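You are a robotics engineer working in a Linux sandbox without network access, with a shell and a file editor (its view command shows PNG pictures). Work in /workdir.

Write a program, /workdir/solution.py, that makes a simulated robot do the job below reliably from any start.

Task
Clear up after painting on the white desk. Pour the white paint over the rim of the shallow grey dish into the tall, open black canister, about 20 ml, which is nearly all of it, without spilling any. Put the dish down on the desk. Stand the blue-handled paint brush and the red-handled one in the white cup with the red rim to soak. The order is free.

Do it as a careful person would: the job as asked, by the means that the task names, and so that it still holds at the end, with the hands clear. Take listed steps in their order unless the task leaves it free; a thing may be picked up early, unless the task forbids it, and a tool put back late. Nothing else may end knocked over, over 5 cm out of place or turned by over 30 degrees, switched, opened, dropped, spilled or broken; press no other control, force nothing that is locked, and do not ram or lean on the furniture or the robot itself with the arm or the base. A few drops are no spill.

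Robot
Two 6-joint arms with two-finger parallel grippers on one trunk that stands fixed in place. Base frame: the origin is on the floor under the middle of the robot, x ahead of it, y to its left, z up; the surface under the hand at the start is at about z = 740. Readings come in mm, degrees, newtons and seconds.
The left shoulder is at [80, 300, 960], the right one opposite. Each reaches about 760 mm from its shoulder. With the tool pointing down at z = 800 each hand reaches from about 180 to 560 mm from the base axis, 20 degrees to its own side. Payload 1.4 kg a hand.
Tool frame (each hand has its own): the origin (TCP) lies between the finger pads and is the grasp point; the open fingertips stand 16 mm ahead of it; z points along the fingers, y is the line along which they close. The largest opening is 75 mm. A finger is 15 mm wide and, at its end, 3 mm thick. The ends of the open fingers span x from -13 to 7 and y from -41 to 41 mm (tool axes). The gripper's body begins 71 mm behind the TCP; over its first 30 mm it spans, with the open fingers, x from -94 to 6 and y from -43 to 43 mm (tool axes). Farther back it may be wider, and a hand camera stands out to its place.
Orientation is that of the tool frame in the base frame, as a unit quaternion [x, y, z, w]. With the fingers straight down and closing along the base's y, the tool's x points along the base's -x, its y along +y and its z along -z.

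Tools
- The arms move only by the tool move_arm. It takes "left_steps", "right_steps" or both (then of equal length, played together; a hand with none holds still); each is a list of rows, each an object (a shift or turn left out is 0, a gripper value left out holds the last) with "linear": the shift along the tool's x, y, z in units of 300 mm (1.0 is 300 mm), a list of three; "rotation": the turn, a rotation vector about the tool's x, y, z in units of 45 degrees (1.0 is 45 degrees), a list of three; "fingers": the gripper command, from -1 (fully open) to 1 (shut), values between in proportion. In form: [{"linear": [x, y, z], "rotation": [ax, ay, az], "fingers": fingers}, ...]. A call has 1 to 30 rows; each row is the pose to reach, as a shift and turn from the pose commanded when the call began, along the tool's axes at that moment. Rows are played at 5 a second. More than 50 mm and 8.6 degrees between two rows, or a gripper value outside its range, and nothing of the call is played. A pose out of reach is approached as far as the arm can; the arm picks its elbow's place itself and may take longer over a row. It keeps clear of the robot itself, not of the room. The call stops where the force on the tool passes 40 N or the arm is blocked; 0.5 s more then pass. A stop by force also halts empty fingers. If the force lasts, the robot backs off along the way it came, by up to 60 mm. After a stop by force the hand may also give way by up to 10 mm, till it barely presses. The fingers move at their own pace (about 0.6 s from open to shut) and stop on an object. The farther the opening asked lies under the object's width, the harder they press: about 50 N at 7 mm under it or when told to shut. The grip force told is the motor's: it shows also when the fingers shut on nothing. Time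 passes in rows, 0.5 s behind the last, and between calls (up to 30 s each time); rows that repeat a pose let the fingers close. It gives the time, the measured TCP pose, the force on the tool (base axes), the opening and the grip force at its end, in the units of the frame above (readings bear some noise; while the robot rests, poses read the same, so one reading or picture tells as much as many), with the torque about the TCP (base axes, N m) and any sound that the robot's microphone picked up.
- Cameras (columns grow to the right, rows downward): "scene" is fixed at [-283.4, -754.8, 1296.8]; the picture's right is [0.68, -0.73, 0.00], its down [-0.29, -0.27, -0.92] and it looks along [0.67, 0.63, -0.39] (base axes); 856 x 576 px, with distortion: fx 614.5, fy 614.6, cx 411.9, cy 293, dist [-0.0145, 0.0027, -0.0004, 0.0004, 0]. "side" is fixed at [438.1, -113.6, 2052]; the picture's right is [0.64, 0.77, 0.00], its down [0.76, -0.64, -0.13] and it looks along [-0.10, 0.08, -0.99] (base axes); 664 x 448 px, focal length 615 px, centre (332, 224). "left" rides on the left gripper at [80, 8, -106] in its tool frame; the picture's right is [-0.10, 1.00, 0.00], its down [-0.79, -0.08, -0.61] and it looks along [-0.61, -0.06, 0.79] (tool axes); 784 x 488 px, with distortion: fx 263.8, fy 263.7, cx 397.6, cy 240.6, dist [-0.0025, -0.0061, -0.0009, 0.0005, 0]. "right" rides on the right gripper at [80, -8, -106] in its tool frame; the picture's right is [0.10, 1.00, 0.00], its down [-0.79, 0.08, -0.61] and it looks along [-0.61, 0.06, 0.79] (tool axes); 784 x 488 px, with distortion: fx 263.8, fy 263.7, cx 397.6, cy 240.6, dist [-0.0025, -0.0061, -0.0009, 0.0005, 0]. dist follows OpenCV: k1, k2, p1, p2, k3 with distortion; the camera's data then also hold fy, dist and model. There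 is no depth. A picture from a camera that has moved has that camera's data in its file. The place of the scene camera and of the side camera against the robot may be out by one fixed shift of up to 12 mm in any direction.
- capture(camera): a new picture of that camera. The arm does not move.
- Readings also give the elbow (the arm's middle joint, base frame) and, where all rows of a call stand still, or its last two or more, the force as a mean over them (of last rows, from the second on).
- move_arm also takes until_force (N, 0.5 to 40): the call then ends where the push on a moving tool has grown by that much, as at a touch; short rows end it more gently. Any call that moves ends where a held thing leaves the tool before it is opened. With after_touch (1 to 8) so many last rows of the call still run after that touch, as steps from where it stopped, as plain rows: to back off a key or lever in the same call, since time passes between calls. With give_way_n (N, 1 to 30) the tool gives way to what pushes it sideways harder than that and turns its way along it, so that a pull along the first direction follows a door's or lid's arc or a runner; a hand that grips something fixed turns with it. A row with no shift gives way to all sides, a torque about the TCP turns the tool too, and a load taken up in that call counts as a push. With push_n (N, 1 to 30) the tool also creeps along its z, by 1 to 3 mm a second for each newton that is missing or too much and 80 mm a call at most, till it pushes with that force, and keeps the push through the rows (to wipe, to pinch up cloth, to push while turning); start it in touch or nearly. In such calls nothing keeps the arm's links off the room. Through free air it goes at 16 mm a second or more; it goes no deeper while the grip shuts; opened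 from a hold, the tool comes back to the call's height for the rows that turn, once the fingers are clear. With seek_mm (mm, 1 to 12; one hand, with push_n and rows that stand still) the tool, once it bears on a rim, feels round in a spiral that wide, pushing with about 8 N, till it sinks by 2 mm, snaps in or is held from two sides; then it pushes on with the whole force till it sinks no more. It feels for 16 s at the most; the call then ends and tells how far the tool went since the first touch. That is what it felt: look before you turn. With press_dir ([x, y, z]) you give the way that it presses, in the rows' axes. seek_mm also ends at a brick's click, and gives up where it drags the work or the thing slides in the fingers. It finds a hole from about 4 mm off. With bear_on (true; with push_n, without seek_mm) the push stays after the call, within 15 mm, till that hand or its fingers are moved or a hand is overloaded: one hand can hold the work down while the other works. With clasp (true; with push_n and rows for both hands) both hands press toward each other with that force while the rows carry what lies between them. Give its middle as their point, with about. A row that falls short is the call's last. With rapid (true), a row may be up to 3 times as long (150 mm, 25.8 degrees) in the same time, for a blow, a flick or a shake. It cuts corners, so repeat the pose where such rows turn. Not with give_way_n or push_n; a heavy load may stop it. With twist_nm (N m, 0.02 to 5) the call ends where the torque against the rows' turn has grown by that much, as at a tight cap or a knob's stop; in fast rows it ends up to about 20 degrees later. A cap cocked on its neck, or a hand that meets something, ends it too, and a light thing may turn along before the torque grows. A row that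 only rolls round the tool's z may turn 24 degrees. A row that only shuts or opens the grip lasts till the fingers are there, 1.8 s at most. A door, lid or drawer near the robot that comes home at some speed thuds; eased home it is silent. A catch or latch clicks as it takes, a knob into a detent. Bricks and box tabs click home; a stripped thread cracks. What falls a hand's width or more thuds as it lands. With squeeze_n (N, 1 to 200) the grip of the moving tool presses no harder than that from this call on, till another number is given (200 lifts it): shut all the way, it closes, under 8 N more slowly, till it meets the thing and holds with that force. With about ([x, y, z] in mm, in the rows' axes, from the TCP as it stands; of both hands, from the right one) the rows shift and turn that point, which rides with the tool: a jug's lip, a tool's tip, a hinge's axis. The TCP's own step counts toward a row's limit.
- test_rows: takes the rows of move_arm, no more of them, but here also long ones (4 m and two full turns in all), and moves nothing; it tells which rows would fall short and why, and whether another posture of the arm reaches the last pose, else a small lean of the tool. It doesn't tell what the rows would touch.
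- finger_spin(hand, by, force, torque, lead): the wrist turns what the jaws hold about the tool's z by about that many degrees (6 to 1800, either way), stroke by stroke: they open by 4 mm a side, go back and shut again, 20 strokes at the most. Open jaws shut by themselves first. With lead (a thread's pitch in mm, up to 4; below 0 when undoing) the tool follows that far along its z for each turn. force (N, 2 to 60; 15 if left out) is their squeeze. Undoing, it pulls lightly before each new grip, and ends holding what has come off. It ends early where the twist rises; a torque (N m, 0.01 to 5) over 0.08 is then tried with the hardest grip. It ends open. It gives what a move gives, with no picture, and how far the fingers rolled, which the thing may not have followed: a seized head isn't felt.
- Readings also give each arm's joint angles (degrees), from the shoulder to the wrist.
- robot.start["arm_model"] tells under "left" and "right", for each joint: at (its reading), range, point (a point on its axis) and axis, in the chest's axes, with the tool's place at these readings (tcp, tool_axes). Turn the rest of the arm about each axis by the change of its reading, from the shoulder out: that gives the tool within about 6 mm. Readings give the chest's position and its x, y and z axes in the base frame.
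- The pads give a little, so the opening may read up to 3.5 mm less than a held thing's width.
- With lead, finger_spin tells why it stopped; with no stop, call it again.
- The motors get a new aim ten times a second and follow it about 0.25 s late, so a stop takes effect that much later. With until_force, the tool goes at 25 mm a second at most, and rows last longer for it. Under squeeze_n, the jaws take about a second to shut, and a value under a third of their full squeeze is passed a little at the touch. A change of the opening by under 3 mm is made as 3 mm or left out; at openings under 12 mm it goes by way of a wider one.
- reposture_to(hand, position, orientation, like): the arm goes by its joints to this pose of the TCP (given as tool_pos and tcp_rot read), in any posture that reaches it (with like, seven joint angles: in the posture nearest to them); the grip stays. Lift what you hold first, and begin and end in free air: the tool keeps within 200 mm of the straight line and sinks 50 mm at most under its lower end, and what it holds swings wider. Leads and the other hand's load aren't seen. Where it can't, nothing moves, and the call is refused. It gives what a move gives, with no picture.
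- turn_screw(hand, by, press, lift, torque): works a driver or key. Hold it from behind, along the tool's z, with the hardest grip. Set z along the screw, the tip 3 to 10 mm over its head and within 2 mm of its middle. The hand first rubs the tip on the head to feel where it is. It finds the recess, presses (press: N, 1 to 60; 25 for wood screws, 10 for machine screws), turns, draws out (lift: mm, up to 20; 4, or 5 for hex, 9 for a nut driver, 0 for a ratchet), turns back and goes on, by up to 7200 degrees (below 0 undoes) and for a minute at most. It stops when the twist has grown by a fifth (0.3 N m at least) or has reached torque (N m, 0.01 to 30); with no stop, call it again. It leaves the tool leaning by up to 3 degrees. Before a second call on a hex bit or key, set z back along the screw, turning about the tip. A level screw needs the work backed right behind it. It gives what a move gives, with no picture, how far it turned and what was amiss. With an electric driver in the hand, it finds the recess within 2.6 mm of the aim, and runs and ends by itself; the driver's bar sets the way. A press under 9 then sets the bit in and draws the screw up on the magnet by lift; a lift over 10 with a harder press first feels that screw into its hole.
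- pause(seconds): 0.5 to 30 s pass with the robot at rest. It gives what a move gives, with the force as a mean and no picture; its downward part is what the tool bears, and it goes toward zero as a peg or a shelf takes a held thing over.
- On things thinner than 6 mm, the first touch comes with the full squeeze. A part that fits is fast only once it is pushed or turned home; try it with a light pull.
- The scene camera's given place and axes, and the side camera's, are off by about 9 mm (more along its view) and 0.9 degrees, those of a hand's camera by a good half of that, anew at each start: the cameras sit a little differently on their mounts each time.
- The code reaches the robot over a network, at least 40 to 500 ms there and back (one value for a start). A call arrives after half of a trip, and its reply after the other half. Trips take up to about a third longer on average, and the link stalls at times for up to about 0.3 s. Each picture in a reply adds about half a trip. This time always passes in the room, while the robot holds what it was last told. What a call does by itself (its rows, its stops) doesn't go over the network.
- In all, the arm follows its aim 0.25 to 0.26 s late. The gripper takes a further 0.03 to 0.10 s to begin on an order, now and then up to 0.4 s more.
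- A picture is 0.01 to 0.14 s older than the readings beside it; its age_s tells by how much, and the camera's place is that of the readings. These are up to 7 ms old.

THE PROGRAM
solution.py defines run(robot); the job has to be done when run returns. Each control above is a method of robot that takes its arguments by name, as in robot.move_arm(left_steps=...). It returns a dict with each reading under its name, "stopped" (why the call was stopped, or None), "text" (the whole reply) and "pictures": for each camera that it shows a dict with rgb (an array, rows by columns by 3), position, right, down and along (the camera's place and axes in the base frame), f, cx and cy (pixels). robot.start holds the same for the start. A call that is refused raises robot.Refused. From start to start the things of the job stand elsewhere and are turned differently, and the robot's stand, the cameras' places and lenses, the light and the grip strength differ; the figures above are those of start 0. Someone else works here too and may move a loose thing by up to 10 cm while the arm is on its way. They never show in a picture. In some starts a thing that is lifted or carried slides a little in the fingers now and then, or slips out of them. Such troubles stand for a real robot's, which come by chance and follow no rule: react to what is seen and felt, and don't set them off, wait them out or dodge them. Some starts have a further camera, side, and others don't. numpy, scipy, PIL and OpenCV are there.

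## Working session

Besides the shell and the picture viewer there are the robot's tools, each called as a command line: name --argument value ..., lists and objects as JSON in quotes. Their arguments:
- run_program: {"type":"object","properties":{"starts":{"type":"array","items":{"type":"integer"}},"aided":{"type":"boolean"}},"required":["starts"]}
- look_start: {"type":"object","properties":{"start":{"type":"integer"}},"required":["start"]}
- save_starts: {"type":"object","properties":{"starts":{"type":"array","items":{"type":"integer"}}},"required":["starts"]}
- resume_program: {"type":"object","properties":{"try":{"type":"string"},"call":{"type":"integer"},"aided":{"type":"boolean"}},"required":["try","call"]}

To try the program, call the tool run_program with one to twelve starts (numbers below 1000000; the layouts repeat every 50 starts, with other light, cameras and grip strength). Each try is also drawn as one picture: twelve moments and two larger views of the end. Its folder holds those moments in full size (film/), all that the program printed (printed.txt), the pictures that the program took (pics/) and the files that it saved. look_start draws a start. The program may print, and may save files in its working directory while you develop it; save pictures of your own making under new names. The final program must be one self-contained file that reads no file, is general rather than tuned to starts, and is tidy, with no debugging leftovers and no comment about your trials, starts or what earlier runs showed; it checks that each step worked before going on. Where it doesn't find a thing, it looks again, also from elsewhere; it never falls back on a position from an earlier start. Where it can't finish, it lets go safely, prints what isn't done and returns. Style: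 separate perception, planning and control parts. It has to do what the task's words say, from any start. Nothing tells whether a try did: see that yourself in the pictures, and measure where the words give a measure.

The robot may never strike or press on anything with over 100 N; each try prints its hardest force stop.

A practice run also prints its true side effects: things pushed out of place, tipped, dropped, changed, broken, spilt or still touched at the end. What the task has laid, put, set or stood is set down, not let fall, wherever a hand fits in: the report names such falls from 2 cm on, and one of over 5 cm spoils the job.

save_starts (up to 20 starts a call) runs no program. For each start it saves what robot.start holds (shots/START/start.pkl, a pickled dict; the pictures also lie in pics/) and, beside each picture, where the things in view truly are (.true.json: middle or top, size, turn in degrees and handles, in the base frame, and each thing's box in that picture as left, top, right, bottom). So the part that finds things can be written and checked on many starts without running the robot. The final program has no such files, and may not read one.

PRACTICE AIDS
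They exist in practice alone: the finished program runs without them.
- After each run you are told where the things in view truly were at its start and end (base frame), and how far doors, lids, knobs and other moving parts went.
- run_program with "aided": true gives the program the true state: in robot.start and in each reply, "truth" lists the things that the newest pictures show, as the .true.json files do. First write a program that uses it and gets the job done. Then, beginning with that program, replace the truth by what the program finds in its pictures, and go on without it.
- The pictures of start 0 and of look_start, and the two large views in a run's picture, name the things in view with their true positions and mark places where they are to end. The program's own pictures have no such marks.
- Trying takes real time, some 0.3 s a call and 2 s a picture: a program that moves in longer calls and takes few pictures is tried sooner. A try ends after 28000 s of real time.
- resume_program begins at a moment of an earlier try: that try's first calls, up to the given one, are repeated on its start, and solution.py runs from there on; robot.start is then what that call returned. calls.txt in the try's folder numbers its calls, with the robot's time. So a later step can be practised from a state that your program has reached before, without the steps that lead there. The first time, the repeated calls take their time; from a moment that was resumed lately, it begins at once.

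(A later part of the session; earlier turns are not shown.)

View /workdir/view/a.png

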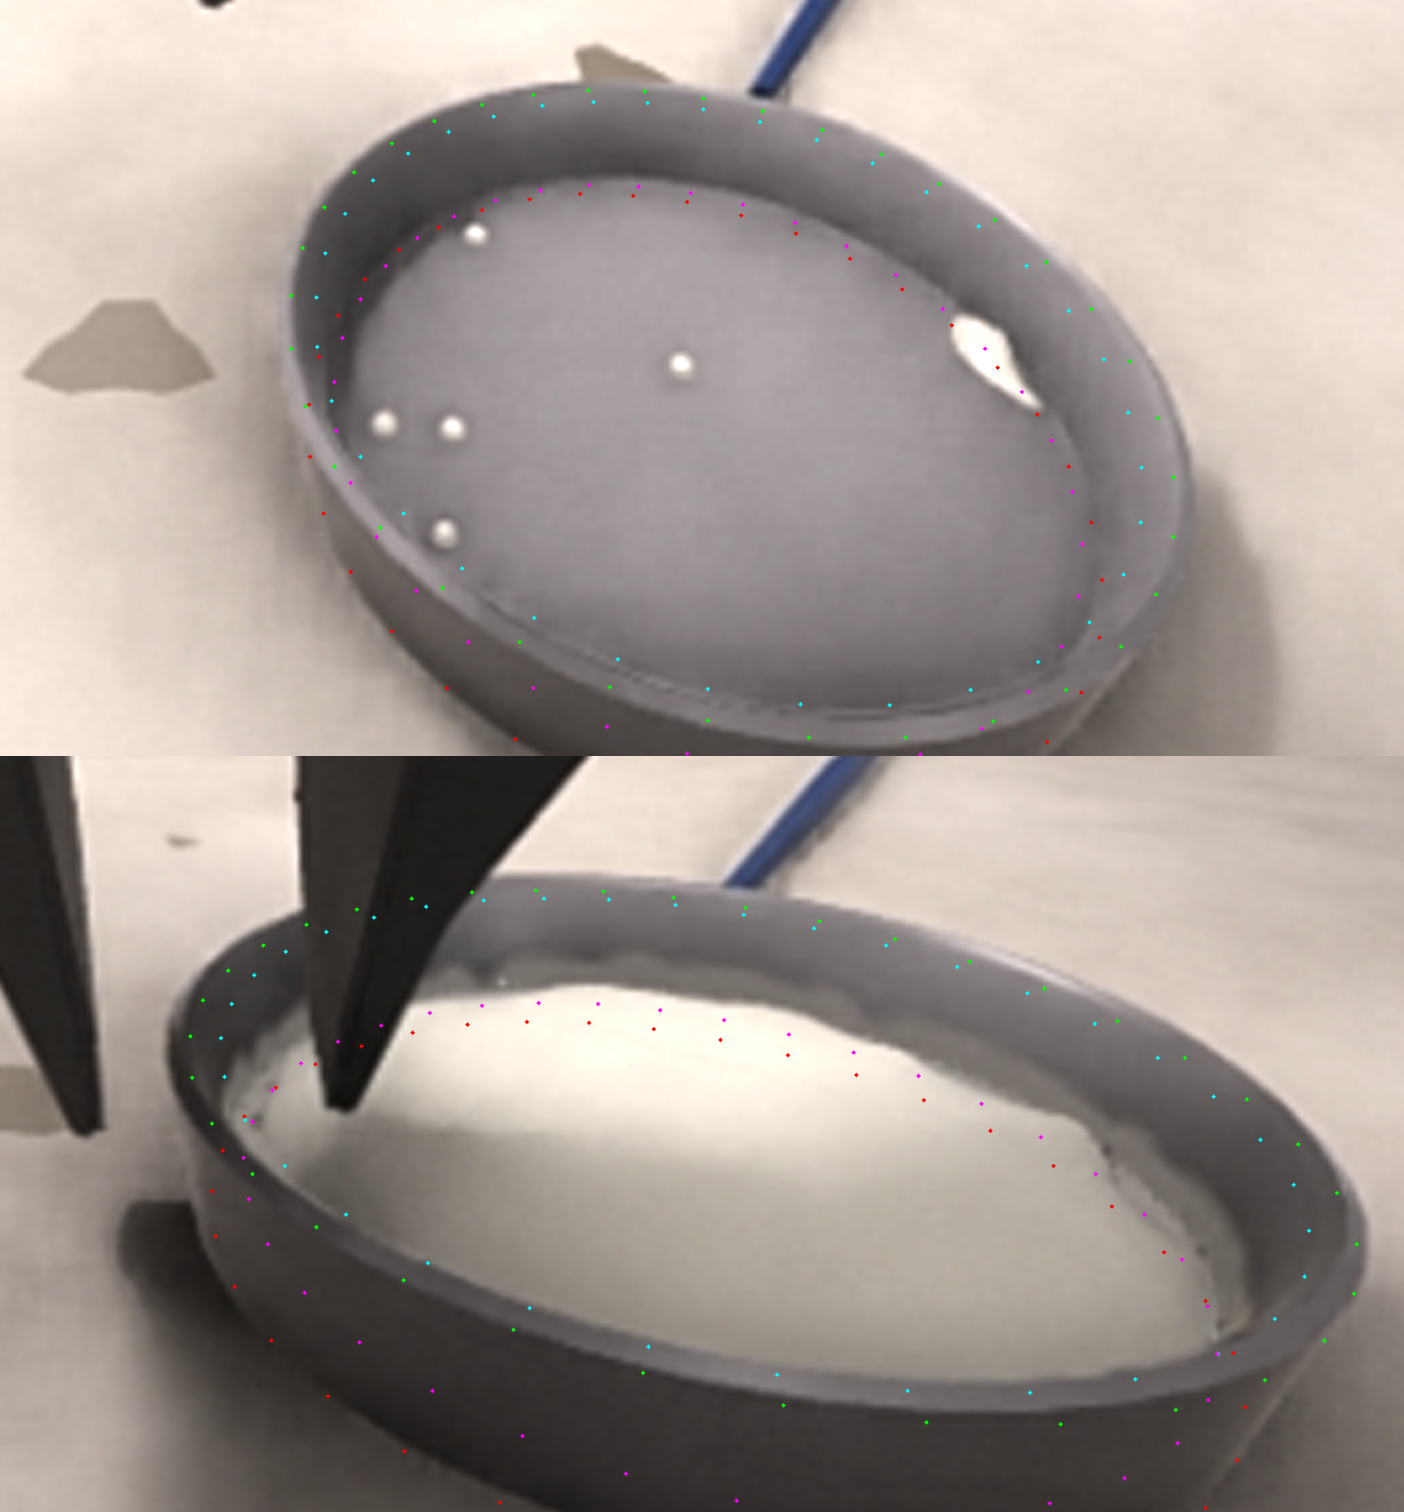

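```bash
cd /workdir && wc -l src/*.py dev/*.py && cat src/00_head.py src/10_geometry.py src/15_things.py
```

```text
   11 src/00_head.py
  192 src/10_geometry.py
   93 src/15_things.py
  224 src/20_camera.py
  187 src/30_finders.py
  141 src/40_planning.py
   77 src/45_pour_plan.py
   88 src/60_control.py
   65 dev/ba.py
   54 dev/base.py
   12 dev/cal.py
   14 dev/cam.py
   32 dev/errfit.py
   33 dev/geo.py
   21 dev/load.py
   25 dev/look.py
   22 dev/p2.py
   21 dev/p3.py
   21 dev/p4.py
   15 dev/p5.py
   27 dev/p6.py
   26 dev/prep.py
   29 dev/probe_arm.py
   18 dev/rec.py
   21 dev/rich.py
   11 dev/sim.py
   17 dev/t1.py
   18 dev/t2.py
    8 dev/t3.py
   10 dev/t4.py
   29 dev/t5.py
   16 dev/t6.py
   12 dev/truth.py
 1590 total
import itertools
from dataclasses import dataclass
from functools import cached_property

import cv2
import numpy as np
from scipy import ndimage
from scipy.optimize import least_squares
from scipy.spatial import cKDTree
from scipy.spatial.transform import Rotation

# ======================================================================================
# Geometry and kinematics (mm and degrees; poses are 4 x 4 matrices in the base frame)
# ======================================================================================

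FORWARD, LEFT, UP = np.eye(3)
POINTING_DOWN = np.diag([-1.0, 1.0, -1.0])


def unit(v):
    v = np.asarray(v, float)
    return v / np.maximum(np.linalg.norm(v, axis=-1, keepdims=True), 1e-12)


def dot(a, b):
    return (a * b).sum(-1)


def rotation(vector):
    return Rotation.from_rotvec(vector, degrees=True).as_matrix()


def rotation_vector(matrix):
    return Rotation.from_matrix(matrix).as_rotvec(degrees=True)


def turn(axis, angle):
    return rotation(unit(axis) * angle)


def pose(matrix=np.eye(3), position=(0.0, 0.0, 0.0)):
    result = np.eye(4)
    result[:3, :3], result[:3, 3] = matrix, position
    return result


def inverse(frame):
    return np.linalg.inv(frame)


def transform(frame, points):
    return np.asarray(points, float) @ frame[:3, :3].T + frame[:3, 3]


def shifted(frame, shift):
    result = np.array(frame, float)
    result[..., :3, 3] += shift
    return result


def heading(angle):
    """Level unit vector at this angle from the base's x axis."""
    a = np.radians(angle)
    return np.stack([np.cos(a), np.sin(a), np.zeros_like(a)], -1)


def bearing(vector):
    return np.degrees(np.arctan2(vector[..., 1], vector[..., 0]))


def attitude(yaw, lean, bank=0.0):
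    """Tool orientation: fingers down, leaned ahead by `lean`, banked, then yawed."""
    return turn(UP, yaw) @ turn(FORWARD, bank) @ turn(LEFT, -lean) @ POINTING_DOWN


def distance_between(a, b):
    """Shift and turn between two poses."""
    return (np.linalg.norm(a[:3, 3] - b[:3, 3]),
            np.linalg.norm(rotation_vector(a[:3, :3].T @ b[:3, :3])))


def blend(a, b, shares):
    """Poses at these shares of the straight way from a to b."""
    shares = np.asarray(shares, float)[:, None]
    result = np.tile(np.eye(4), (len(shares), 1, 1))
    result[:, :3, :3] = a[:3, :3] @ rotation(shares * rotation_vector(a[:3, :3].T @ b[:3, :3]))
    result[:, :3, 3] = a[:3, 3] + shares * (b[:3, 3] - a[:3, 3])
    return result


def densify(waypoints, step=15.0, step_angle=5.0):
    """Closely spaced poses along straight legs through the waypoints."""
    path = [np.array(waypoints[:1])]
    for a, b in zip(waypoints[:-1], waypoints[1:]):
        shift, angle = distance_between(a, b)
        count = max(1, int(np.ceil(max(shift / step, angle / step_angle))))
        path.append(blend(a, b, np.arange(1, count + 1) / count))
    return np.concatenate(path)


class Kinematics:
    """Closed-form model of one arm, with the errors of its readings.

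    Angles are: base yaw, shoulder, elbow, wrist pitch, wrist yaw and roll. `errors` holds
    their six offsets, the turn and shift of the camera on its mount, the share of SAG, and
    the error of the TCP's place in the arm's home posture.
    """

    USUAL_ERRORS = np.array([0, 0.3, -2.3, 2.5, 0, 0, 0, 0, 0, 0, 0, 0, 0.8, 7.5, 0, -1])
    ERROR_SPREAD = np.array([0.6, 0.4, 0.7, 3, 1.5, 3, 0.3, 0.3, 0.3, 4, 4, 6, 0.2, 2, 2, 2])
    SAG = np.array([0.0, 0.10, 0.20, 0.34, 0.40, 0.0]) / 100   # degrees per mm of lever
    HAND_CENTRE = np.array([-44.0, 0.0, -110.0])

    def __init__(self, model, chest):
        used = np.linalg.norm(model["axis"], axis=1) > 0.5
        points = np.array(model["point"])[used] + chest
        axes = unit(np.array(model["axis"])[used])
        home = pose(Rotation.from_matrix(np.array(model["tool_axes"]).T).as_matrix(),
                    np.array(model["tcp"]) + chest)
        wrist = points[5] + axes[5] * dot(points[4] - points[5], axes[5])
        self.base = np.array([points[0, 0], points[0, 1], points[1, 2]])
        self.shoulder_offset = np.linalg.norm((points[1] - points[0])[:2])
        self.links = np.linalg.norm(np.diff([*points[1:4], wrist], axis=0), axis=1)
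        self.wrist_in_tool = transform(inverse(home), wrist)
        signs = np.sign([axes[0, 2], 1, 1, 1, -dot(axes[4], home[:3, 0]), dot(axes[5], home[:3, 2])])
        travel = (np.array(model["range"])[used] - np.array(model["at"])[used, None]) * signs[:, None]
        self.home_angles, self.home_position = self.solve(home)[0], home[:3, 3]
        self.limits = np.sort(travel, axis=1) + self.home_angles[:, None]
        self.errors = self.USUAL_ERRORS.copy()

    def solve(self, tool):
        """Angles for tool poses, and by how many mm the arm could stretch further."""
        x, y, z = np.moveaxis(tool[..., :3, :3], -1, 0)
        reach = tool[..., :3, 3] + tool[..., :3, :3] @ self.wrist_in_tool - self.base
        ahead = heading(bearing(reach))
        pitch = np.arctan2(dot(z, ahead), z[..., 2]) % (2 * np.pi)
        yaw = np.arcsin(np.clip(dot(z, np.cross(UP, ahead)), -1, 1))
        unrolled = ahead * np.cos(pitch)[..., None] - UP * np.sin(pitch)[..., None]
        roll = np.arctan2(-dot(unrolled, y), dot(unrolled, x))
        upper, fore, neck = self.links
        out = dot(reach, ahead) - self.shoulder_offset - neck * np.sin(pitch)
        rise = reach[..., 2] - neck * np.cos(pitch)
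        span = np.hypot(out, rise)
        elbow = np.arccos(np.clip((span**2 - upper**2 - fore**2) / (2 * upper * fore), -1, 1))
        shoulder = np.arctan2(out, rise) - np.arctan2(fore * np.sin(elbow), upper + fore * np.cos(elbow))
        angles = [np.radians(bearing(reach)), shoulder, elbow, pitch - shoulder - elbow, yaw, roll]
        return np.degrees(np.stack(angles, -1)), upper + fore - span

    def forward(self, angles):
        """Tool poses, and the places of shoulder, elbow, wrist pitch joint and wrist."""
        ahead = heading(angles[..., 0])
        across = np.cross(UP, ahead)
        a = np.radians(angles)[..., None]
        joints = [self.base + ahead * self.shoulder_offset]
        pitch = 0.0
        for index, length in enumerate(self.links):
            pitch = pitch + a[..., index + 1, :]
            along = ahead * np.sin(pitch) + UP * np.cos(pitch)
            joints.append(joints[-1] + length * along)
        z = along * np.cos(a[..., 4, :]) + across * np.sin(a[..., 4, :])
        unrolled = ahead * np.cos(pitch) - UP * np.sin(pitch)
        x = unrolled * np.cos(a[..., 5, :]) + np.cross(z, unrolled) * np.sin(a[..., 5, :])
        tool = np.tile(np.eye(4), angles.shape[:-1] + (1, 1))
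        tool[..., :3, :3] = np.stack([x, np.cross(z, x), z], -1)
        tool[..., :3, 3] = joints[-1] - tool[..., :3, :3] @ self.wrist_in_tool
        return tool, np.stack(joints, -2)

    def offsets(self, angles, errors):
        """True angles less read angles: fixed offsets and the sag under the hand's weight."""
        tool, joints = self.forward(angles)
        ahead = heading(angles[..., 0])
        levers = (tool[..., :3, 3] + tool[..., :3, :3] @ self.HAND_CENTRE)[..., None, :] - joints
        along = unit(joints[..., 3, :] - joints[..., 2, :])
        yaw_axis = np.cross(along, np.cross(UP, ahead))
        torques = np.zeros(angles.shape)
        torques[..., 1:4] = dot(levers[..., :3, :], ahead[..., None, :])
        torques[..., 4] = dot(np.cross(levers[..., 3, :], -UP), yaw_axis)
        return errors[:6] + errors[12] * self.SAG * torques

    def base_shift(self, errors):
        at_home = self.forward(self.home_angles + self.offsets(self.home_angles, errors))[0]
        return self.home_position + errors[13:16] - at_home[:3, 3]

    def true_pose(self, read, errors=None):
        errors = self.errors if errors is None else errors
        angles = self.solve(read)[0]
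        return shifted(self.forward(angles + self.offsets(angles, errors))[0], self.base_shift(errors))

    def read_angles(self, true):
        """The angles to be read at true tool poses, and the arm's spare stretch."""
        angles, stretch = self.solve(shifted(true, -self.base_shift(self.errors)))
        return angles - self.offsets(angles, self.errors), stretch

    def read_pose(self, true):
        return self.forward(self.read_angles(true)[0])[0]

    def margin(self, true):
        """Room left at true tool poses: the least of joint travel (degrees) and stretch (mm)."""
        angles, stretch = self.read_angles(true)
        travel = np.minimum(angles - self.limits[:, 0], self.limits[:, 1] - angles)
        return np.minimum(travel.min(-1), stretch)


# ======================================================================================
# What is known beforehand: the sizes of the gripper and of the things of the job
# ======================================================================================

DESK = 740.0
WORK_AREA = np.array([[260.0, -560.0], [860.0, 460.0]])
FULL_OPENING = 75.0
OPEN_FINGERTIPS = np.array([[5.8, -39.1, 9.5], [5.8, 39.1, 9.5]])


def corners(xs, ys, zs):
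    return np.array(list(itertools.product(xs, ys, zs)), float)


def gripper_parts(opening):
    """Convex parts that enclose what a hand's camera sees of its own gripper (tool frame)."""
    parts = [np.vstack([corners((-94, 10), (-47, 47), (-60, -100)), corners((-10,), (-40, 40), (-112,))])]
    for side in (-1, 1):
        pad = side * opening / 2
        parts.append(np.vstack([corners((-9, 8), (pad, pad + 4 * side), (13,)),
                                corners((-88, 10), (pad, pad + 28 * side), (-60, -72))]))
    return parts


def hand_spheres(opening):
    """Rows of (x, y, z, radius) that enclose a hand and its camera; the fingertips come first."""
    rows = [(2, side * (opening / 2 + 1), 7, 8) for side in (-1, 1)]
    rows += [(x, y, -79, 23) for x in (-77, -43, -9) for y in (-28, 0, 28)]
    rows += [(-44, 0, z, 36) for z in (-115, -145, -175)]
    rows += [(10, 0, -128, 11), (32, 0, -128, 11), (54, 0, -128, 11), (88, -6, -120, 19), (88, 6, -120, 19)]
    for side in (-1, 1):
        rows += [(x, side * (opening / 2 + out), z, radius) for x, out, z, radius in
                 ((-8, 4, -12, 11), (-5, 7, -32, 13), (-28, 7, -32, 13), (-8, 11, -54, 17),
                  (-38, 11, -54, 17), (-66, 11, -60, 17))]
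    return np.array(rows, float)


def darkness(colour):
    return 1 - np.minimum(colour.mean(-1), 1.05)


def blackness(colour):
    return np.clip(1.25 - 2.2 * colour.max(-1), 0, 1)


def redness(colour):
    red, green, blue = np.moveaxis(colour, -1, 0)
    return np.maximum(red - np.maximum(green, blue) - 1.5 * np.maximum(green - blue, 0), 0) / (red + 0.15)


def blueness(colour):
    red, green, blue = np.moveaxis(colour, -1, 0)
    return np.maximum(blue - red - 0.5 * np.maximum(green - 0.8 * blue, 0), 0) / (blue + 0.15)


@dataclass(frozen=True)
class Vessel:
    """A round vessel whose wall, from the height `band` up, stands out by its `tint`.

    `tinted` and `plain` are level rings (height, inner radius, outer radius) in which any
    picture of the standing vessel shows that tint, or doesn't.
    """

    name: str
    foot_radius: float
    radius: float
    height: float
    band: float
    tint: object
    contrast: float
    tinted: tuple
    plain: tuple

    def ring(self, height, count=48):
        radius = np.interp(height, (0, self.height), (self.foot_radius, self.radius))
        return radius * heading(np.arange(count) * 360 / count) + height * UP


DISH = Vessel("dish", 46.5, 49.3, 17.0, 0.0, darkness, 0.08,
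              tinted=((13, 43, 51),), plain=((13, 0, 34), (13, 56, 64)))
CANISTER = Vessel("canister", 44.5, 44.5, 160.0, 0.0, blackness, 0.2,
                  tinted=((5, 0, 40), (80, 0, 40), (155, 0, 40)), plain=((0, 50, 62),))
CUP = Vessel("cup", 29.0, 39.0, 85.0, 76.0, redness, 0.1,
             tinted=((82, 33, 41),), plain=((82, 0, 25), (82, 47, 55)))
LID = Vessel("lid", 50.0, 50.0, 22.0, 0.0, blackness, 0.2,
             tinted=((20, 0, 44),), plain=((20, 58, 66),))

BRUSH_LENGTH = 178.0
HANDLE_LENGTH = 136.0
BRUSH_RADIUS = 3.7
BRUSH_TINTS = {"blue brush": blueness, "red brush": redness}
```

```bash
cd /workdir && cat src/20_camera.py src/30_finders.py
```

```text
# ======================================================================================
# Perception: pictures and self-calibration
# ======================================================================================

def mount_error(errors):
    return pose(rotation(errors[6:9]), errors[9:12])


def level_grid(area, step, height):
    """Points of a level grid over an area ([[x, y], [x, y]]), indexed by x, then y."""
    xs, ys = (np.arange(low, high + step / 2, step) for low, high in np.transpose(area))
    return np.stack(np.broadcast_arrays(xs[:, None], ys[None, :], height), -1)


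def read_pixels(image, pixels):
    rows = np.float32(pixels).reshape(-1, pixels.shape[-2], 2)
    values = cv2.remap(image, rows, None, cv2.INTER_LINEAR, borderValue=(np.nan,) * 3)
    return values.reshape(pixels.shape[:-1] + image.shape[2:])


class Picture:
    """A picture of a hand camera. Its poses follow the arm's current calibration."""

    def __init__(self, data, kinematics, mount, opening):
        self.rgb = data["rgb"]
        self.kinematics, self.mount, self.opening = kinematics, mount, opening
        self.read_tool = self.stated_pose(data) @ inverse(mount)
        self.matrix = np.array([[data["f"], 0, data["cx"]],
                                [0, data.get("fy", data["f"]), data["cy"]], [0, 0, 1.0]])
        self.distortion = np.array(data.get("dist", np.zeros(5)), float)
        self.refresh()

    @staticmethod
    def stated_pose(data):
        axes = np.array([data["right"], data["down"], data["along"]], float).T
        return pose(Rotation.from_matrix(axes).as_matrix(), data["position"])

    def refresh(self):
        self.tool = self.kinematics.true_pose(self.read_tool)
        self.camera = self.tool @ self.mount @ mount_error(self.kinematics.errors)
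        self.eye = self.camera[:3, 3]
        for name in ("hidden", "tone"):
            self.__dict__.pop(name, None)

    def normalised(self, pixels):
        """Rays through pixels in the camera's axes, with z = 1."""
        pixels = np.asarray(pixels, float).reshape(-1, 1, 2)
        flat = cv2.undistortPoints(pixels, self.matrix, self.distortion).reshape(-1, 2)
        return np.column_stack([flat, np.ones(len(flat))])

    def project(self, points):
        """Pixels of base-frame points; those behind or far beside the camera land far outside."""
        local = (np.asarray(points, float) - self.eye) @ self.camera[:3, :3]
        depth = np.maximum(local[..., 2], 1.0)
        x, y = local[..., 0] / depth, local[..., 1] / depth
        k1, k2, p1, p2, k3 = self.distortion
        r2 = np.minimum(x * x + y * y, 4.0)
        gain = 1 + r2 * (k1 + r2 * (k2 + r2 * k3))
        bent = np.stack([x * gain + 2 * p1 * x * y + p2 * (r2 + 2 * x * x),
                         y * gain + 2 * p2 * x * y + p1 * (r2 + 2 * y * y)], -1)
        pixels = bent * np.diag(self.matrix)[:2] + self.matrix[:2, 2]
        return np.where(((local[..., 2] > 1) & (r2 < 4))[..., None], pixels, -1000.0)

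    @cached_property
    def hidden(self):
        """Mask of the pixels that the camera's own gripper covers."""
        mask = np.zeros(self.rgb.shape[:2], np.uint8)
        for part in gripper_parts(self.opening):
            pixels = self.project(transform(self.tool, part))
            cv2.fillConvexPoly(mask, cv2.convexHull(np.int32(pixels[pixels[:, 0] > -999])), 1)
        return cv2.dilate(mask, np.ones((5, 5), np.uint8)) > 0

    @cached_property
    def tone(self):
        """Colours as shares of the desk's white; NaN where the gripper is in the way."""
        colours = cv2.GaussianBlur(self.rgb.astype(np.float32), (0, 0), 0.6)
        colours[self.hidden] = np.nan
        desk = read_pixels(colours, self.project(level_grid(WORK_AREA, 10.0, DESK))).reshape(-1, 3)
        if np.isfinite(desk[:, 0]).sum() < 50:
            desk = colours[::4, ::4].reshape(-1, 3)
        desk = desk[np.isfinite(desk[:, 0])]
        low, high = np.percentile(desk.sum(1), (65, 92))
        return colours / np.median(desk[(desk.sum(1) >= low) & (desk.sum(1) <= high)], axis=0)

    def sample(self, points):
        """Tones seen at base-frame points; NaN where they are out of view."""
        return read_pixels(self.tone, self.project(points))


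def find_features(picture):
    """Rays and descriptors of a picture's keypoints, apart from those near the gripper."""
    grey = cv2.cvtColor(picture.rgb, cv2.COLOR_RGB2GRAY)
    grey = np.clip(grey * (200.0 / np.percentile(grey, 95)), 0, 255).astype(np.uint8)
    detector = cv2.SIFT_create(nfeatures=1500, contrastThreshold=0.02, enable_precise_upscale=True)
    points, descriptors = detector.detectAndCompute(
        grey, cv2.erode(np.uint8(~picture.hidden), np.ones((15, 15), np.uint8)))
    if len(points) < 2:
        return np.zeros((2, 3)), np.zeros((2, 128), np.float32)
    return picture.normalised([p.pt for p in points]), np.sqrt(descriptors / descriptors.sum(1, keepdims=True))


def match_features(first, second, most=70):
    """Pairs of rays to the keypoints that two pictures share."""
    likeness = first[1] @ second[1].T
    best = likeness.argmax(1)
    gaps = np.maximum(1 + np.partition(-likeness, 1, axis=1)[:, :2], 0)
    sure = np.flatnonzero((gaps[:, 0] < 0.62 * gaps[:, 1]) & (likeness.argmax(0)[best] == np.arange(len(best))))
    if len(sure) > most:
        sure = sure[np.linspace(0, len(sure) - 1, most).astype(int)]
    return np.column_stack([first[0][sure], second[0][best[sure]]])


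def find_fingertips(pictures):
    """Rays to the two open fingertips: the ends of what is dark in all of one hand's pictures."""
    lightest = np.max([cv2.GaussianBlur(p.rgb.mean(2), (0, 0), 0.6) for p in pictures], 0)
    tips = []
    for column, row in pictures[0].project(transform(pictures[0].tool, OPEN_FINGERTIPS)).astype(int):
        window = cv2.resize(lightest[row - 35:row + 35, column - 35:column + 35], None, fx=4, fy=4)
        labels = ndimage.label(window < np.percentile(window, (3, 60)).mean())[0]
        if not labels[-1].any():
            return None
        rows, columns = np.nonzero(labels == np.bincount(labels[-1][labels[-1] > 0]).argmax())
        tips.append([(columns[rows < rows.min() + 8].mean() + 0.5) / 4 + column - 35.5, rows.min() / 4 + row - 35.5])
    return pictures[0].normalised(tips)


def soften(values, scale):
    """Residuals whose squares grow only slowly beyond `scale`."""
    return np.sign(values) * np.sqrt(np.log1p((values / scale) ** 2))


class Calibration:
    """Finds the errors of both arms from what their pictures have in common.

    Matched rays must meet, those that meet near the desk must meet on it, and the fingertips
    must show where the gripper has them.
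    """

    def __init__(self, models, mounts):
        self.models, self.mounts = models, mounts
        self.pictures, self.features, self.fingertips = [], [], {}
        self.matches = np.zeros((0, 8))

    def add(self, picture):
        features = find_features(picture)
        for index, earlier in enumerate(self.features):
            rays = match_features(earlier, features)
            pair = np.tile([index, len(self.pictures)], (len(rays), 1))
            self.matches = np.vstack([self.matches, np.column_stack([pair, rays])])
        self.pictures.append(picture)
        self.features.append(features)

    def cameras(self, errors):
        cameras = np.zeros((len(self.pictures), 4, 4))
        read = np.array([picture.read_tool for picture in self.pictures])
        for model, mount, own in zip(self.models, self.mounts, errors):
            mine = np.array([picture.kinematics is model for picture in self.pictures])
            cameras[mine] = model.true_pose(read[mine], own) @ mount @ mount_error(own)
        return cameras

    def meet(self, errors, matches):
        """For each match: the rays' miss (px), where they meet and that height's mm per px."""
        cameras, focal = self.cameras(errors), self.pictures[0].matrix[0, 0]
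        a, b = cameras[matches[:, 0].astype(int)], cameras[matches[:, 1].astype(int)]
        u = unit(np.einsum("nij,nj->ni", a[:, :3, :3], matches[:, 2:5]))
        v = unit(np.einsum("nij,nj->ni", b[:, :3, :3], matches[:, 5:8]))
        baseline = b[:, :3, 3] - a[:, :3, 3]
        along, normal = unit(baseline), np.cross(u, v)
        spread = np.sqrt(np.maximum(2 - dot(along, u) ** 2 - dot(along, v) ** 2, 1e-6))
        sine2 = np.maximum(dot(normal, normal), 1e-9)
        depth = dot(np.cross(baseline, v), normal) / sine2
        return (focal * dot(along, normal) / spread, a[:, :3, 3] + depth[:, None] * u,
                0.3 + 1.4 * np.abs(depth * u[:, 2]) / (focal * np.sqrt(sine2)))

    def priors(self, errors):
        parts = [((errors - Kinematics.USUAL_ERRORS) / Kinematics.ERROR_SPREAD).ravel()]
        for model, mount, own in zip(self.models, self.mounts, errors):
            if self.fingertips.get(model) is not None:
                tips = transform(inverse(mount @ mount_error(own)), OPEN_FINGERTIPS)
                miss = (tips[:, :2] / tips[:, 2:] - self.fingertips[model][:, :2]).ravel()
                parts.append(4 * soften(miss, 0.012))
        return np.concatenate(parts)

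    def fit(self, errors, tolerance, desk_band=0.0):
        miss, points, slack = self.meet(errors, self.matches)
        near = np.abs(miss) < 5 * tolerance
        on_desk = ((np.abs(points[:, 2] - DESK) < desk_band) & (slack < 5))[near]

        def residuals(flat):
            trial = flat.reshape(errors.shape)
            miss, points, slack = self.meet(trial, self.matches[near])
            heights = (points[on_desk, 2] - DESK) / slack[on_desk]
            return np.r_[0.5 * soften(miss, tolerance), 0.5 * soften(heights, tolerance), self.priors(trial)]

        return least_squares(residuals, errors.ravel(), x_scale=np.tile(Kinematics.ERROR_SPREAD, len(errors)),
                             max_nfev=10, ftol=1e-4).x.reshape(errors.shape)

    def solve(self, stages):
        """Fits in stages of (tolerance, desk band), sets the errors; tells how many matches agree."""
        errors = np.array([model.errors for model in self.models])
        for tolerance, desk_band in stages:
            errors = self.fit(errors, tolerance, desk_band)
        for model, own in zip(self.models, errors):
            model.errors = own
        for picture in self.pictures:
            picture.refresh()
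        return int((np.abs(self.meet(errors, self.matches)[0]) < 1).sum())

    def solve_afresh(self):
        for model in self.models:
            self.fingertips[model] = find_fingertips(
                [p for p in self.pictures if p.kinematics is model and p.opening > FULL_OPENING - 2])
        return self.solve([(12.0, 0.0), (4.0, 0.0), (1.5, 0.0), (1.0, 12.0), (0.5, 4.0)])

    def landmarks(self):
        """The points in the room where matched rays meet well."""
        miss, points, slack = self.meet(np.array([model.errors for model in self.models]), self.matches)
        return points[(np.abs(miss) < 1.2) & (slack < 9)]

    def refine(self, picture):
        self.add(picture)
        return self.solve([(1.5, 5.0), (0.5, 4.0)])


# ======================================================================================
# Perception: finding the things in calibrated pictures
# ======================================================================================

def area_around(point, reach):
    return np.array([point[:2] - reach, point[:2] + reach])


def mean_of_seen(layers, least=1):
    """Mean over the first axis that skips NaN; NaN where fewer than `least` layers have a value."""
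    count = np.isfinite(layers).sum(0)
    return np.where(count >= least, np.nansum(layers, 0) / np.maximum(count, 1), np.nan)


def mean_under(values, kernel):
    """Mean under a sliding kernel; NaN where most of it lies on what isn't seen."""
    seen, total = (cv2.filter2D(np.float32(layer), -1, np.float32(kernel), borderType=cv2.BORDER_CONSTANT)
                   for layer in (np.isfinite(values), np.nan_to_num(values)))
    return np.where(seen > 0.45 * kernel.sum(), total / np.maximum(seen, 1e-3), np.nan)


def peaks(score, count, spacing):
    """Indices of the highest local maxima that lie above zero."""
    score = np.nan_to_num(score)
    found = np.argwhere((score == ndimage.maximum_filter(score, spacing)) & (score > 0))
    return [tuple(index) for index in found[np.argsort(-score[tuple(found.T)])[:count]]]


def vessel_likeness(vessel, picture, area, step):
    radii = step * np.hypot(*np.ogrid[-24:25, -24:25])
    levels = {height: vessel.tint(picture.sample(level_grid(area, step, DESK + height)))
              for height, _, _ in vessel.tinted + vessel.plain}
    tinted, plain = ([mean_under(levels[height], (radii >= inner) & (radii < outer))
                      for height, inner, outer in zones] for zones in (vessel.tinted, vessel.plain))
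    return np.min(tinted, 0) - np.max(plain, 0)


def silhouette(vessel, frame, eye, count=64):
    """Evenly spread points (vessel frame) on the outline of its tinted wall, seen from `eye`."""
    points = np.vstack([vessel.ring(vessel.band), vessel.ring(vessel.height)])
    rays = points - transform(inverse(frame), eye)
    axes = Rotation.align_vectors([rays.mean(0)], [UP])[0].as_matrix()
    flat = (rays @ axes)[:, :2] / np.maximum(rays @ axes[:, 2:], 1.0)
    hull = cv2.convexHull(np.float32(1000 * flat), returnPoints=False).ravel()
    loop = points[np.r_[hull, hull[0]]]
    run = np.r_[0, np.cumsum(np.linalg.norm(np.diff(loop, axis=0), axis=1))]
    stations = np.linspace(0, run[-1], count, endpoint=False)
    return np.column_stack([np.interp(stations, run, loop[:, k]) for k in range(3)])


def outline_edges(vessel, frame, picture, reach):
    """Looks across the expected outline for the step in tint.

    Gives the outline points that show one, their edge pixels and normals, and the number of
    outline points in view.
    """
    points = silhouette(vessel, frame, picture.eye)
    pixels = picture.project(transform(frame, points))
    tangents = np.roll(pixels, -1, 0) - np.roll(pixels, 1, 0)
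    normals = unit(tangents[:, ::-1] * (1, -1))
    offsets = np.arange(-reach - 1.0, reach + 1.1, 0.5)
    across = vessel.tint(read_pixels(picture.tone, pixels[:, None] + offsets[:, None] * normals[:, None]))
    steps, offsets = across[:, :-4] - across[:, 4:], offsets[2:-2]
    seen = np.isfinite(steps[:, len(offsets) // 2]) & (np.abs(tangents).max(1) < 300)
    steps = np.nan_to_num(steps)
    best = (steps * np.exp(-0.5 * (offsets / reach) ** 2)).argmax(1)
    weights = np.maximum(steps, 1e-6) ** 2 * (np.abs(offsets - offsets[best, None]) < 1.1)
    edges = pixels + normals * (weights @ offsets / weights.sum(1))[:, None]
    sharp = seen & (steps[np.arange(len(best)), best] > vessel.contrast)
    return points[sharp], edges[sharp], normals[sharp], seen.sum()


def fit_outline(vessel, pictures, place, spread, reaches=(8, 5, 3)):
    """Moves a vessel till its outline lies on the pictures' edges.

    `place(change, picture)` is its pose after a change that is expected within `spread`. Gives
    the change and, for each picture, how many outline points agree and how many are in view.
    """
    def misses(change):
        return [dot(picture.project(transform(place(change, picture), points)) - edges, normals)
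                for picture, (points, edges, normals, _) in zip(pictures, found)]

    change = np.zeros(len(spread))
    for reach in reaches:
        found = [outline_edges(vessel, place(change, picture), picture, reach) for picture in pictures]
        change = least_squares(lambda trial: np.concatenate(misses(trial) + [trial / spread]), change,
                               loss="cauchy", f_scale=reach / 4, max_nfev=8).x
    return (change, np.array([(np.abs(miss) < 1.6).sum() for miss in misses(change)]),
            np.array([entry[3] for entry in found]))


def find_vessel(vessel, pictures, area):
    """The middle of the standing vessel's foot, or None."""
    step, margin = 3.0, np.array([[-66.0], [66.0]])
    score = mean_of_seen([vessel_likeness(vessel, picture, area + margin, step) for picture in pictures],
                         least=len(pictures) / 5)
    grid = level_grid(area + margin, step, DESK)
    best, best_support = None, 0.45
    for index in peaks(score, 4, 13):
        change, agreeing, in_view = fit_outline(
            vessel, pictures, lambda shift, _: pose(position=grid[index] + np.r_[shift, 0]), np.array([20.0, 20.0]))
        support = agreeing.sum() / max(in_view.sum(), 40, 16 * len(pictures))
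        if support > best_support:
            best, best_support = grid[index] + np.r_[change, 0], support
    return best


@dataclass
class Brush:
    """A brush as a line: the tip of its bristles and the direction that they point in."""

    tip: np.ndarray
    direction: np.ndarray

    def at(self, distance):
        """Points at these distances from the tip."""
        return self.tip - np.multiply.outer(distance, self.direction)

    def seen_from(self, frame):
        return Brush(transform(inverse(frame), self.tip), self.direction @ frame[:3, :3])


def thin_marks(tint, pictures, points, width):
    """How far the tint stands out at points of a grid, in streaks no wider than `width` cells."""
    layers = np.array([tint(picture.sample(points)) for picture in pictures], np.float32)
    for layer in layers:
        layer -= cv2.morphologyEx(np.nan_to_num(layer), cv2.MORPH_OPEN, np.ones(width, np.uint8))
    return mean_of_seen(np.minimum(layers, 0.45), least=len(pictures) / 6)


def trace_handle(tint, pictures, plane, middle, direction):
    """Follows a handle that lies near this line of a plane; gives the brush and the share seen."""
    along, aside = np.arange(-130.0, 131.0), np.arange(-10.0, 10.1, 0.5)
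    for _ in range(3):
        across = np.cross(plane[:3, 2], direction)
        strip = middle + along[:, None, None] * direction + aside[:, None] * across
        marks = thin_marks(tint, pictures, strip, (1, 33))
        mass = np.maximum(marks - 0.06, 0).sum(1)
        tinted = np.nan_to_num(np.clip(mass / 0.5, 0, 2) - 1)
        centre = along[np.argmax(np.convolve(tinted, np.ones(int(HANDLE_LENGTH) + 1), "same"))]
        used = (np.abs(along - centre) < HANDLE_LENGTH / 2) & (tinted > 0)
        if used.sum() < 40:
            return None, 0.0
        offsets = np.maximum(marks[used] - 0.06, 0) @ aside / mass[used]
        slope, offset = np.polyfit(along[used] - centre, offsets, 1)
        middle, direction = middle + centre * direction + offset * across, unit(direction + slope * across)
    along = along - centre
    head = np.nan_to_num(thin_marks(darkness, pictures, strip, (1, 33))[:, np.abs(aside) < 3]).mean(1)
    beyond = (np.abs(along) > HANDLE_LENGTH / 2 + 4) & (np.abs(along) < BRUSH_LENGTH - HANDLE_LENGTH / 2 - 4)
    taper = np.polyfit(along[used], np.log(mass[used]), 1)[0] * HANDLE_LENGTH
    direction = direction * np.sign(taper + 20 * np.mean(head[beyond] * np.sign(along[beyond])))
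    brush = Brush(middle + (BRUSH_LENGTH - HANDLE_LENGTH / 2) * direction, direction)
    return brush, (marks[used].max(1) > 0.2).sum() / HANDLE_LENGTH


def find_brush(tint, pictures, plane, area):
    """The brush with a handle of this tint that lies in a plane, within an area of it; or None."""
    step = 2.0
    grid = transform(plane, level_grid(area, step, 0.0))
    marks = thin_marks(tint, pictures, grid, (9, 9))
    cells = step * np.stack(np.mgrid[-35:36, -35:36], -1)
    lines = heading(np.arange(0, 180, 3.0))
    scores = np.nan_to_num([mean_under(marks, (np.abs(cells @ line[:2]) < HANDLE_LENGTH / 2)
                                       & (np.abs(cells @ np.cross(UP, line)[:2]) < 2.5)) for line in lines])
    for index in peaks(scores.max(0) - 0.07, 3, 25):
        direction = plane[:3, :3] @ lines[scores[(slice(None), *index)].argmax()]
        brush, share = trace_handle(tint, pictures, plane, grid[index], direction)
        if share > 0.6:
            return brush
    return None



def find_clutter(landmarks):
    """Posts (x, y, radius, top) that stand for whatever else rises from the desk."""
    points = landmarks[(landmarks[:, 2] > DESK + 15) & (landmarks[:, 2] < DESK + 220)
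                       & (np.abs(landmarks[:, :2] - WORK_AREA.mean(0)) < np.ptp(WORK_AREA, axis=0) * 0.65).all(1)]
    for reach, least in ((8, 2), (30, 9)):
        if len(points):
            points = points[cKDTree(points).query_ball_point(points, reach, return_length=True) >= least]
    posts = np.zeros((0, 4))
    for x, y, z in points[np.argsort(-points[:, 2])]:
        if not (np.hypot(posts[:, 0] - x, posts[:, 1] - y) < 14).any():
            posts = np.vstack([posts, (x, y, 26.0, z + 36)])
    return posts
```

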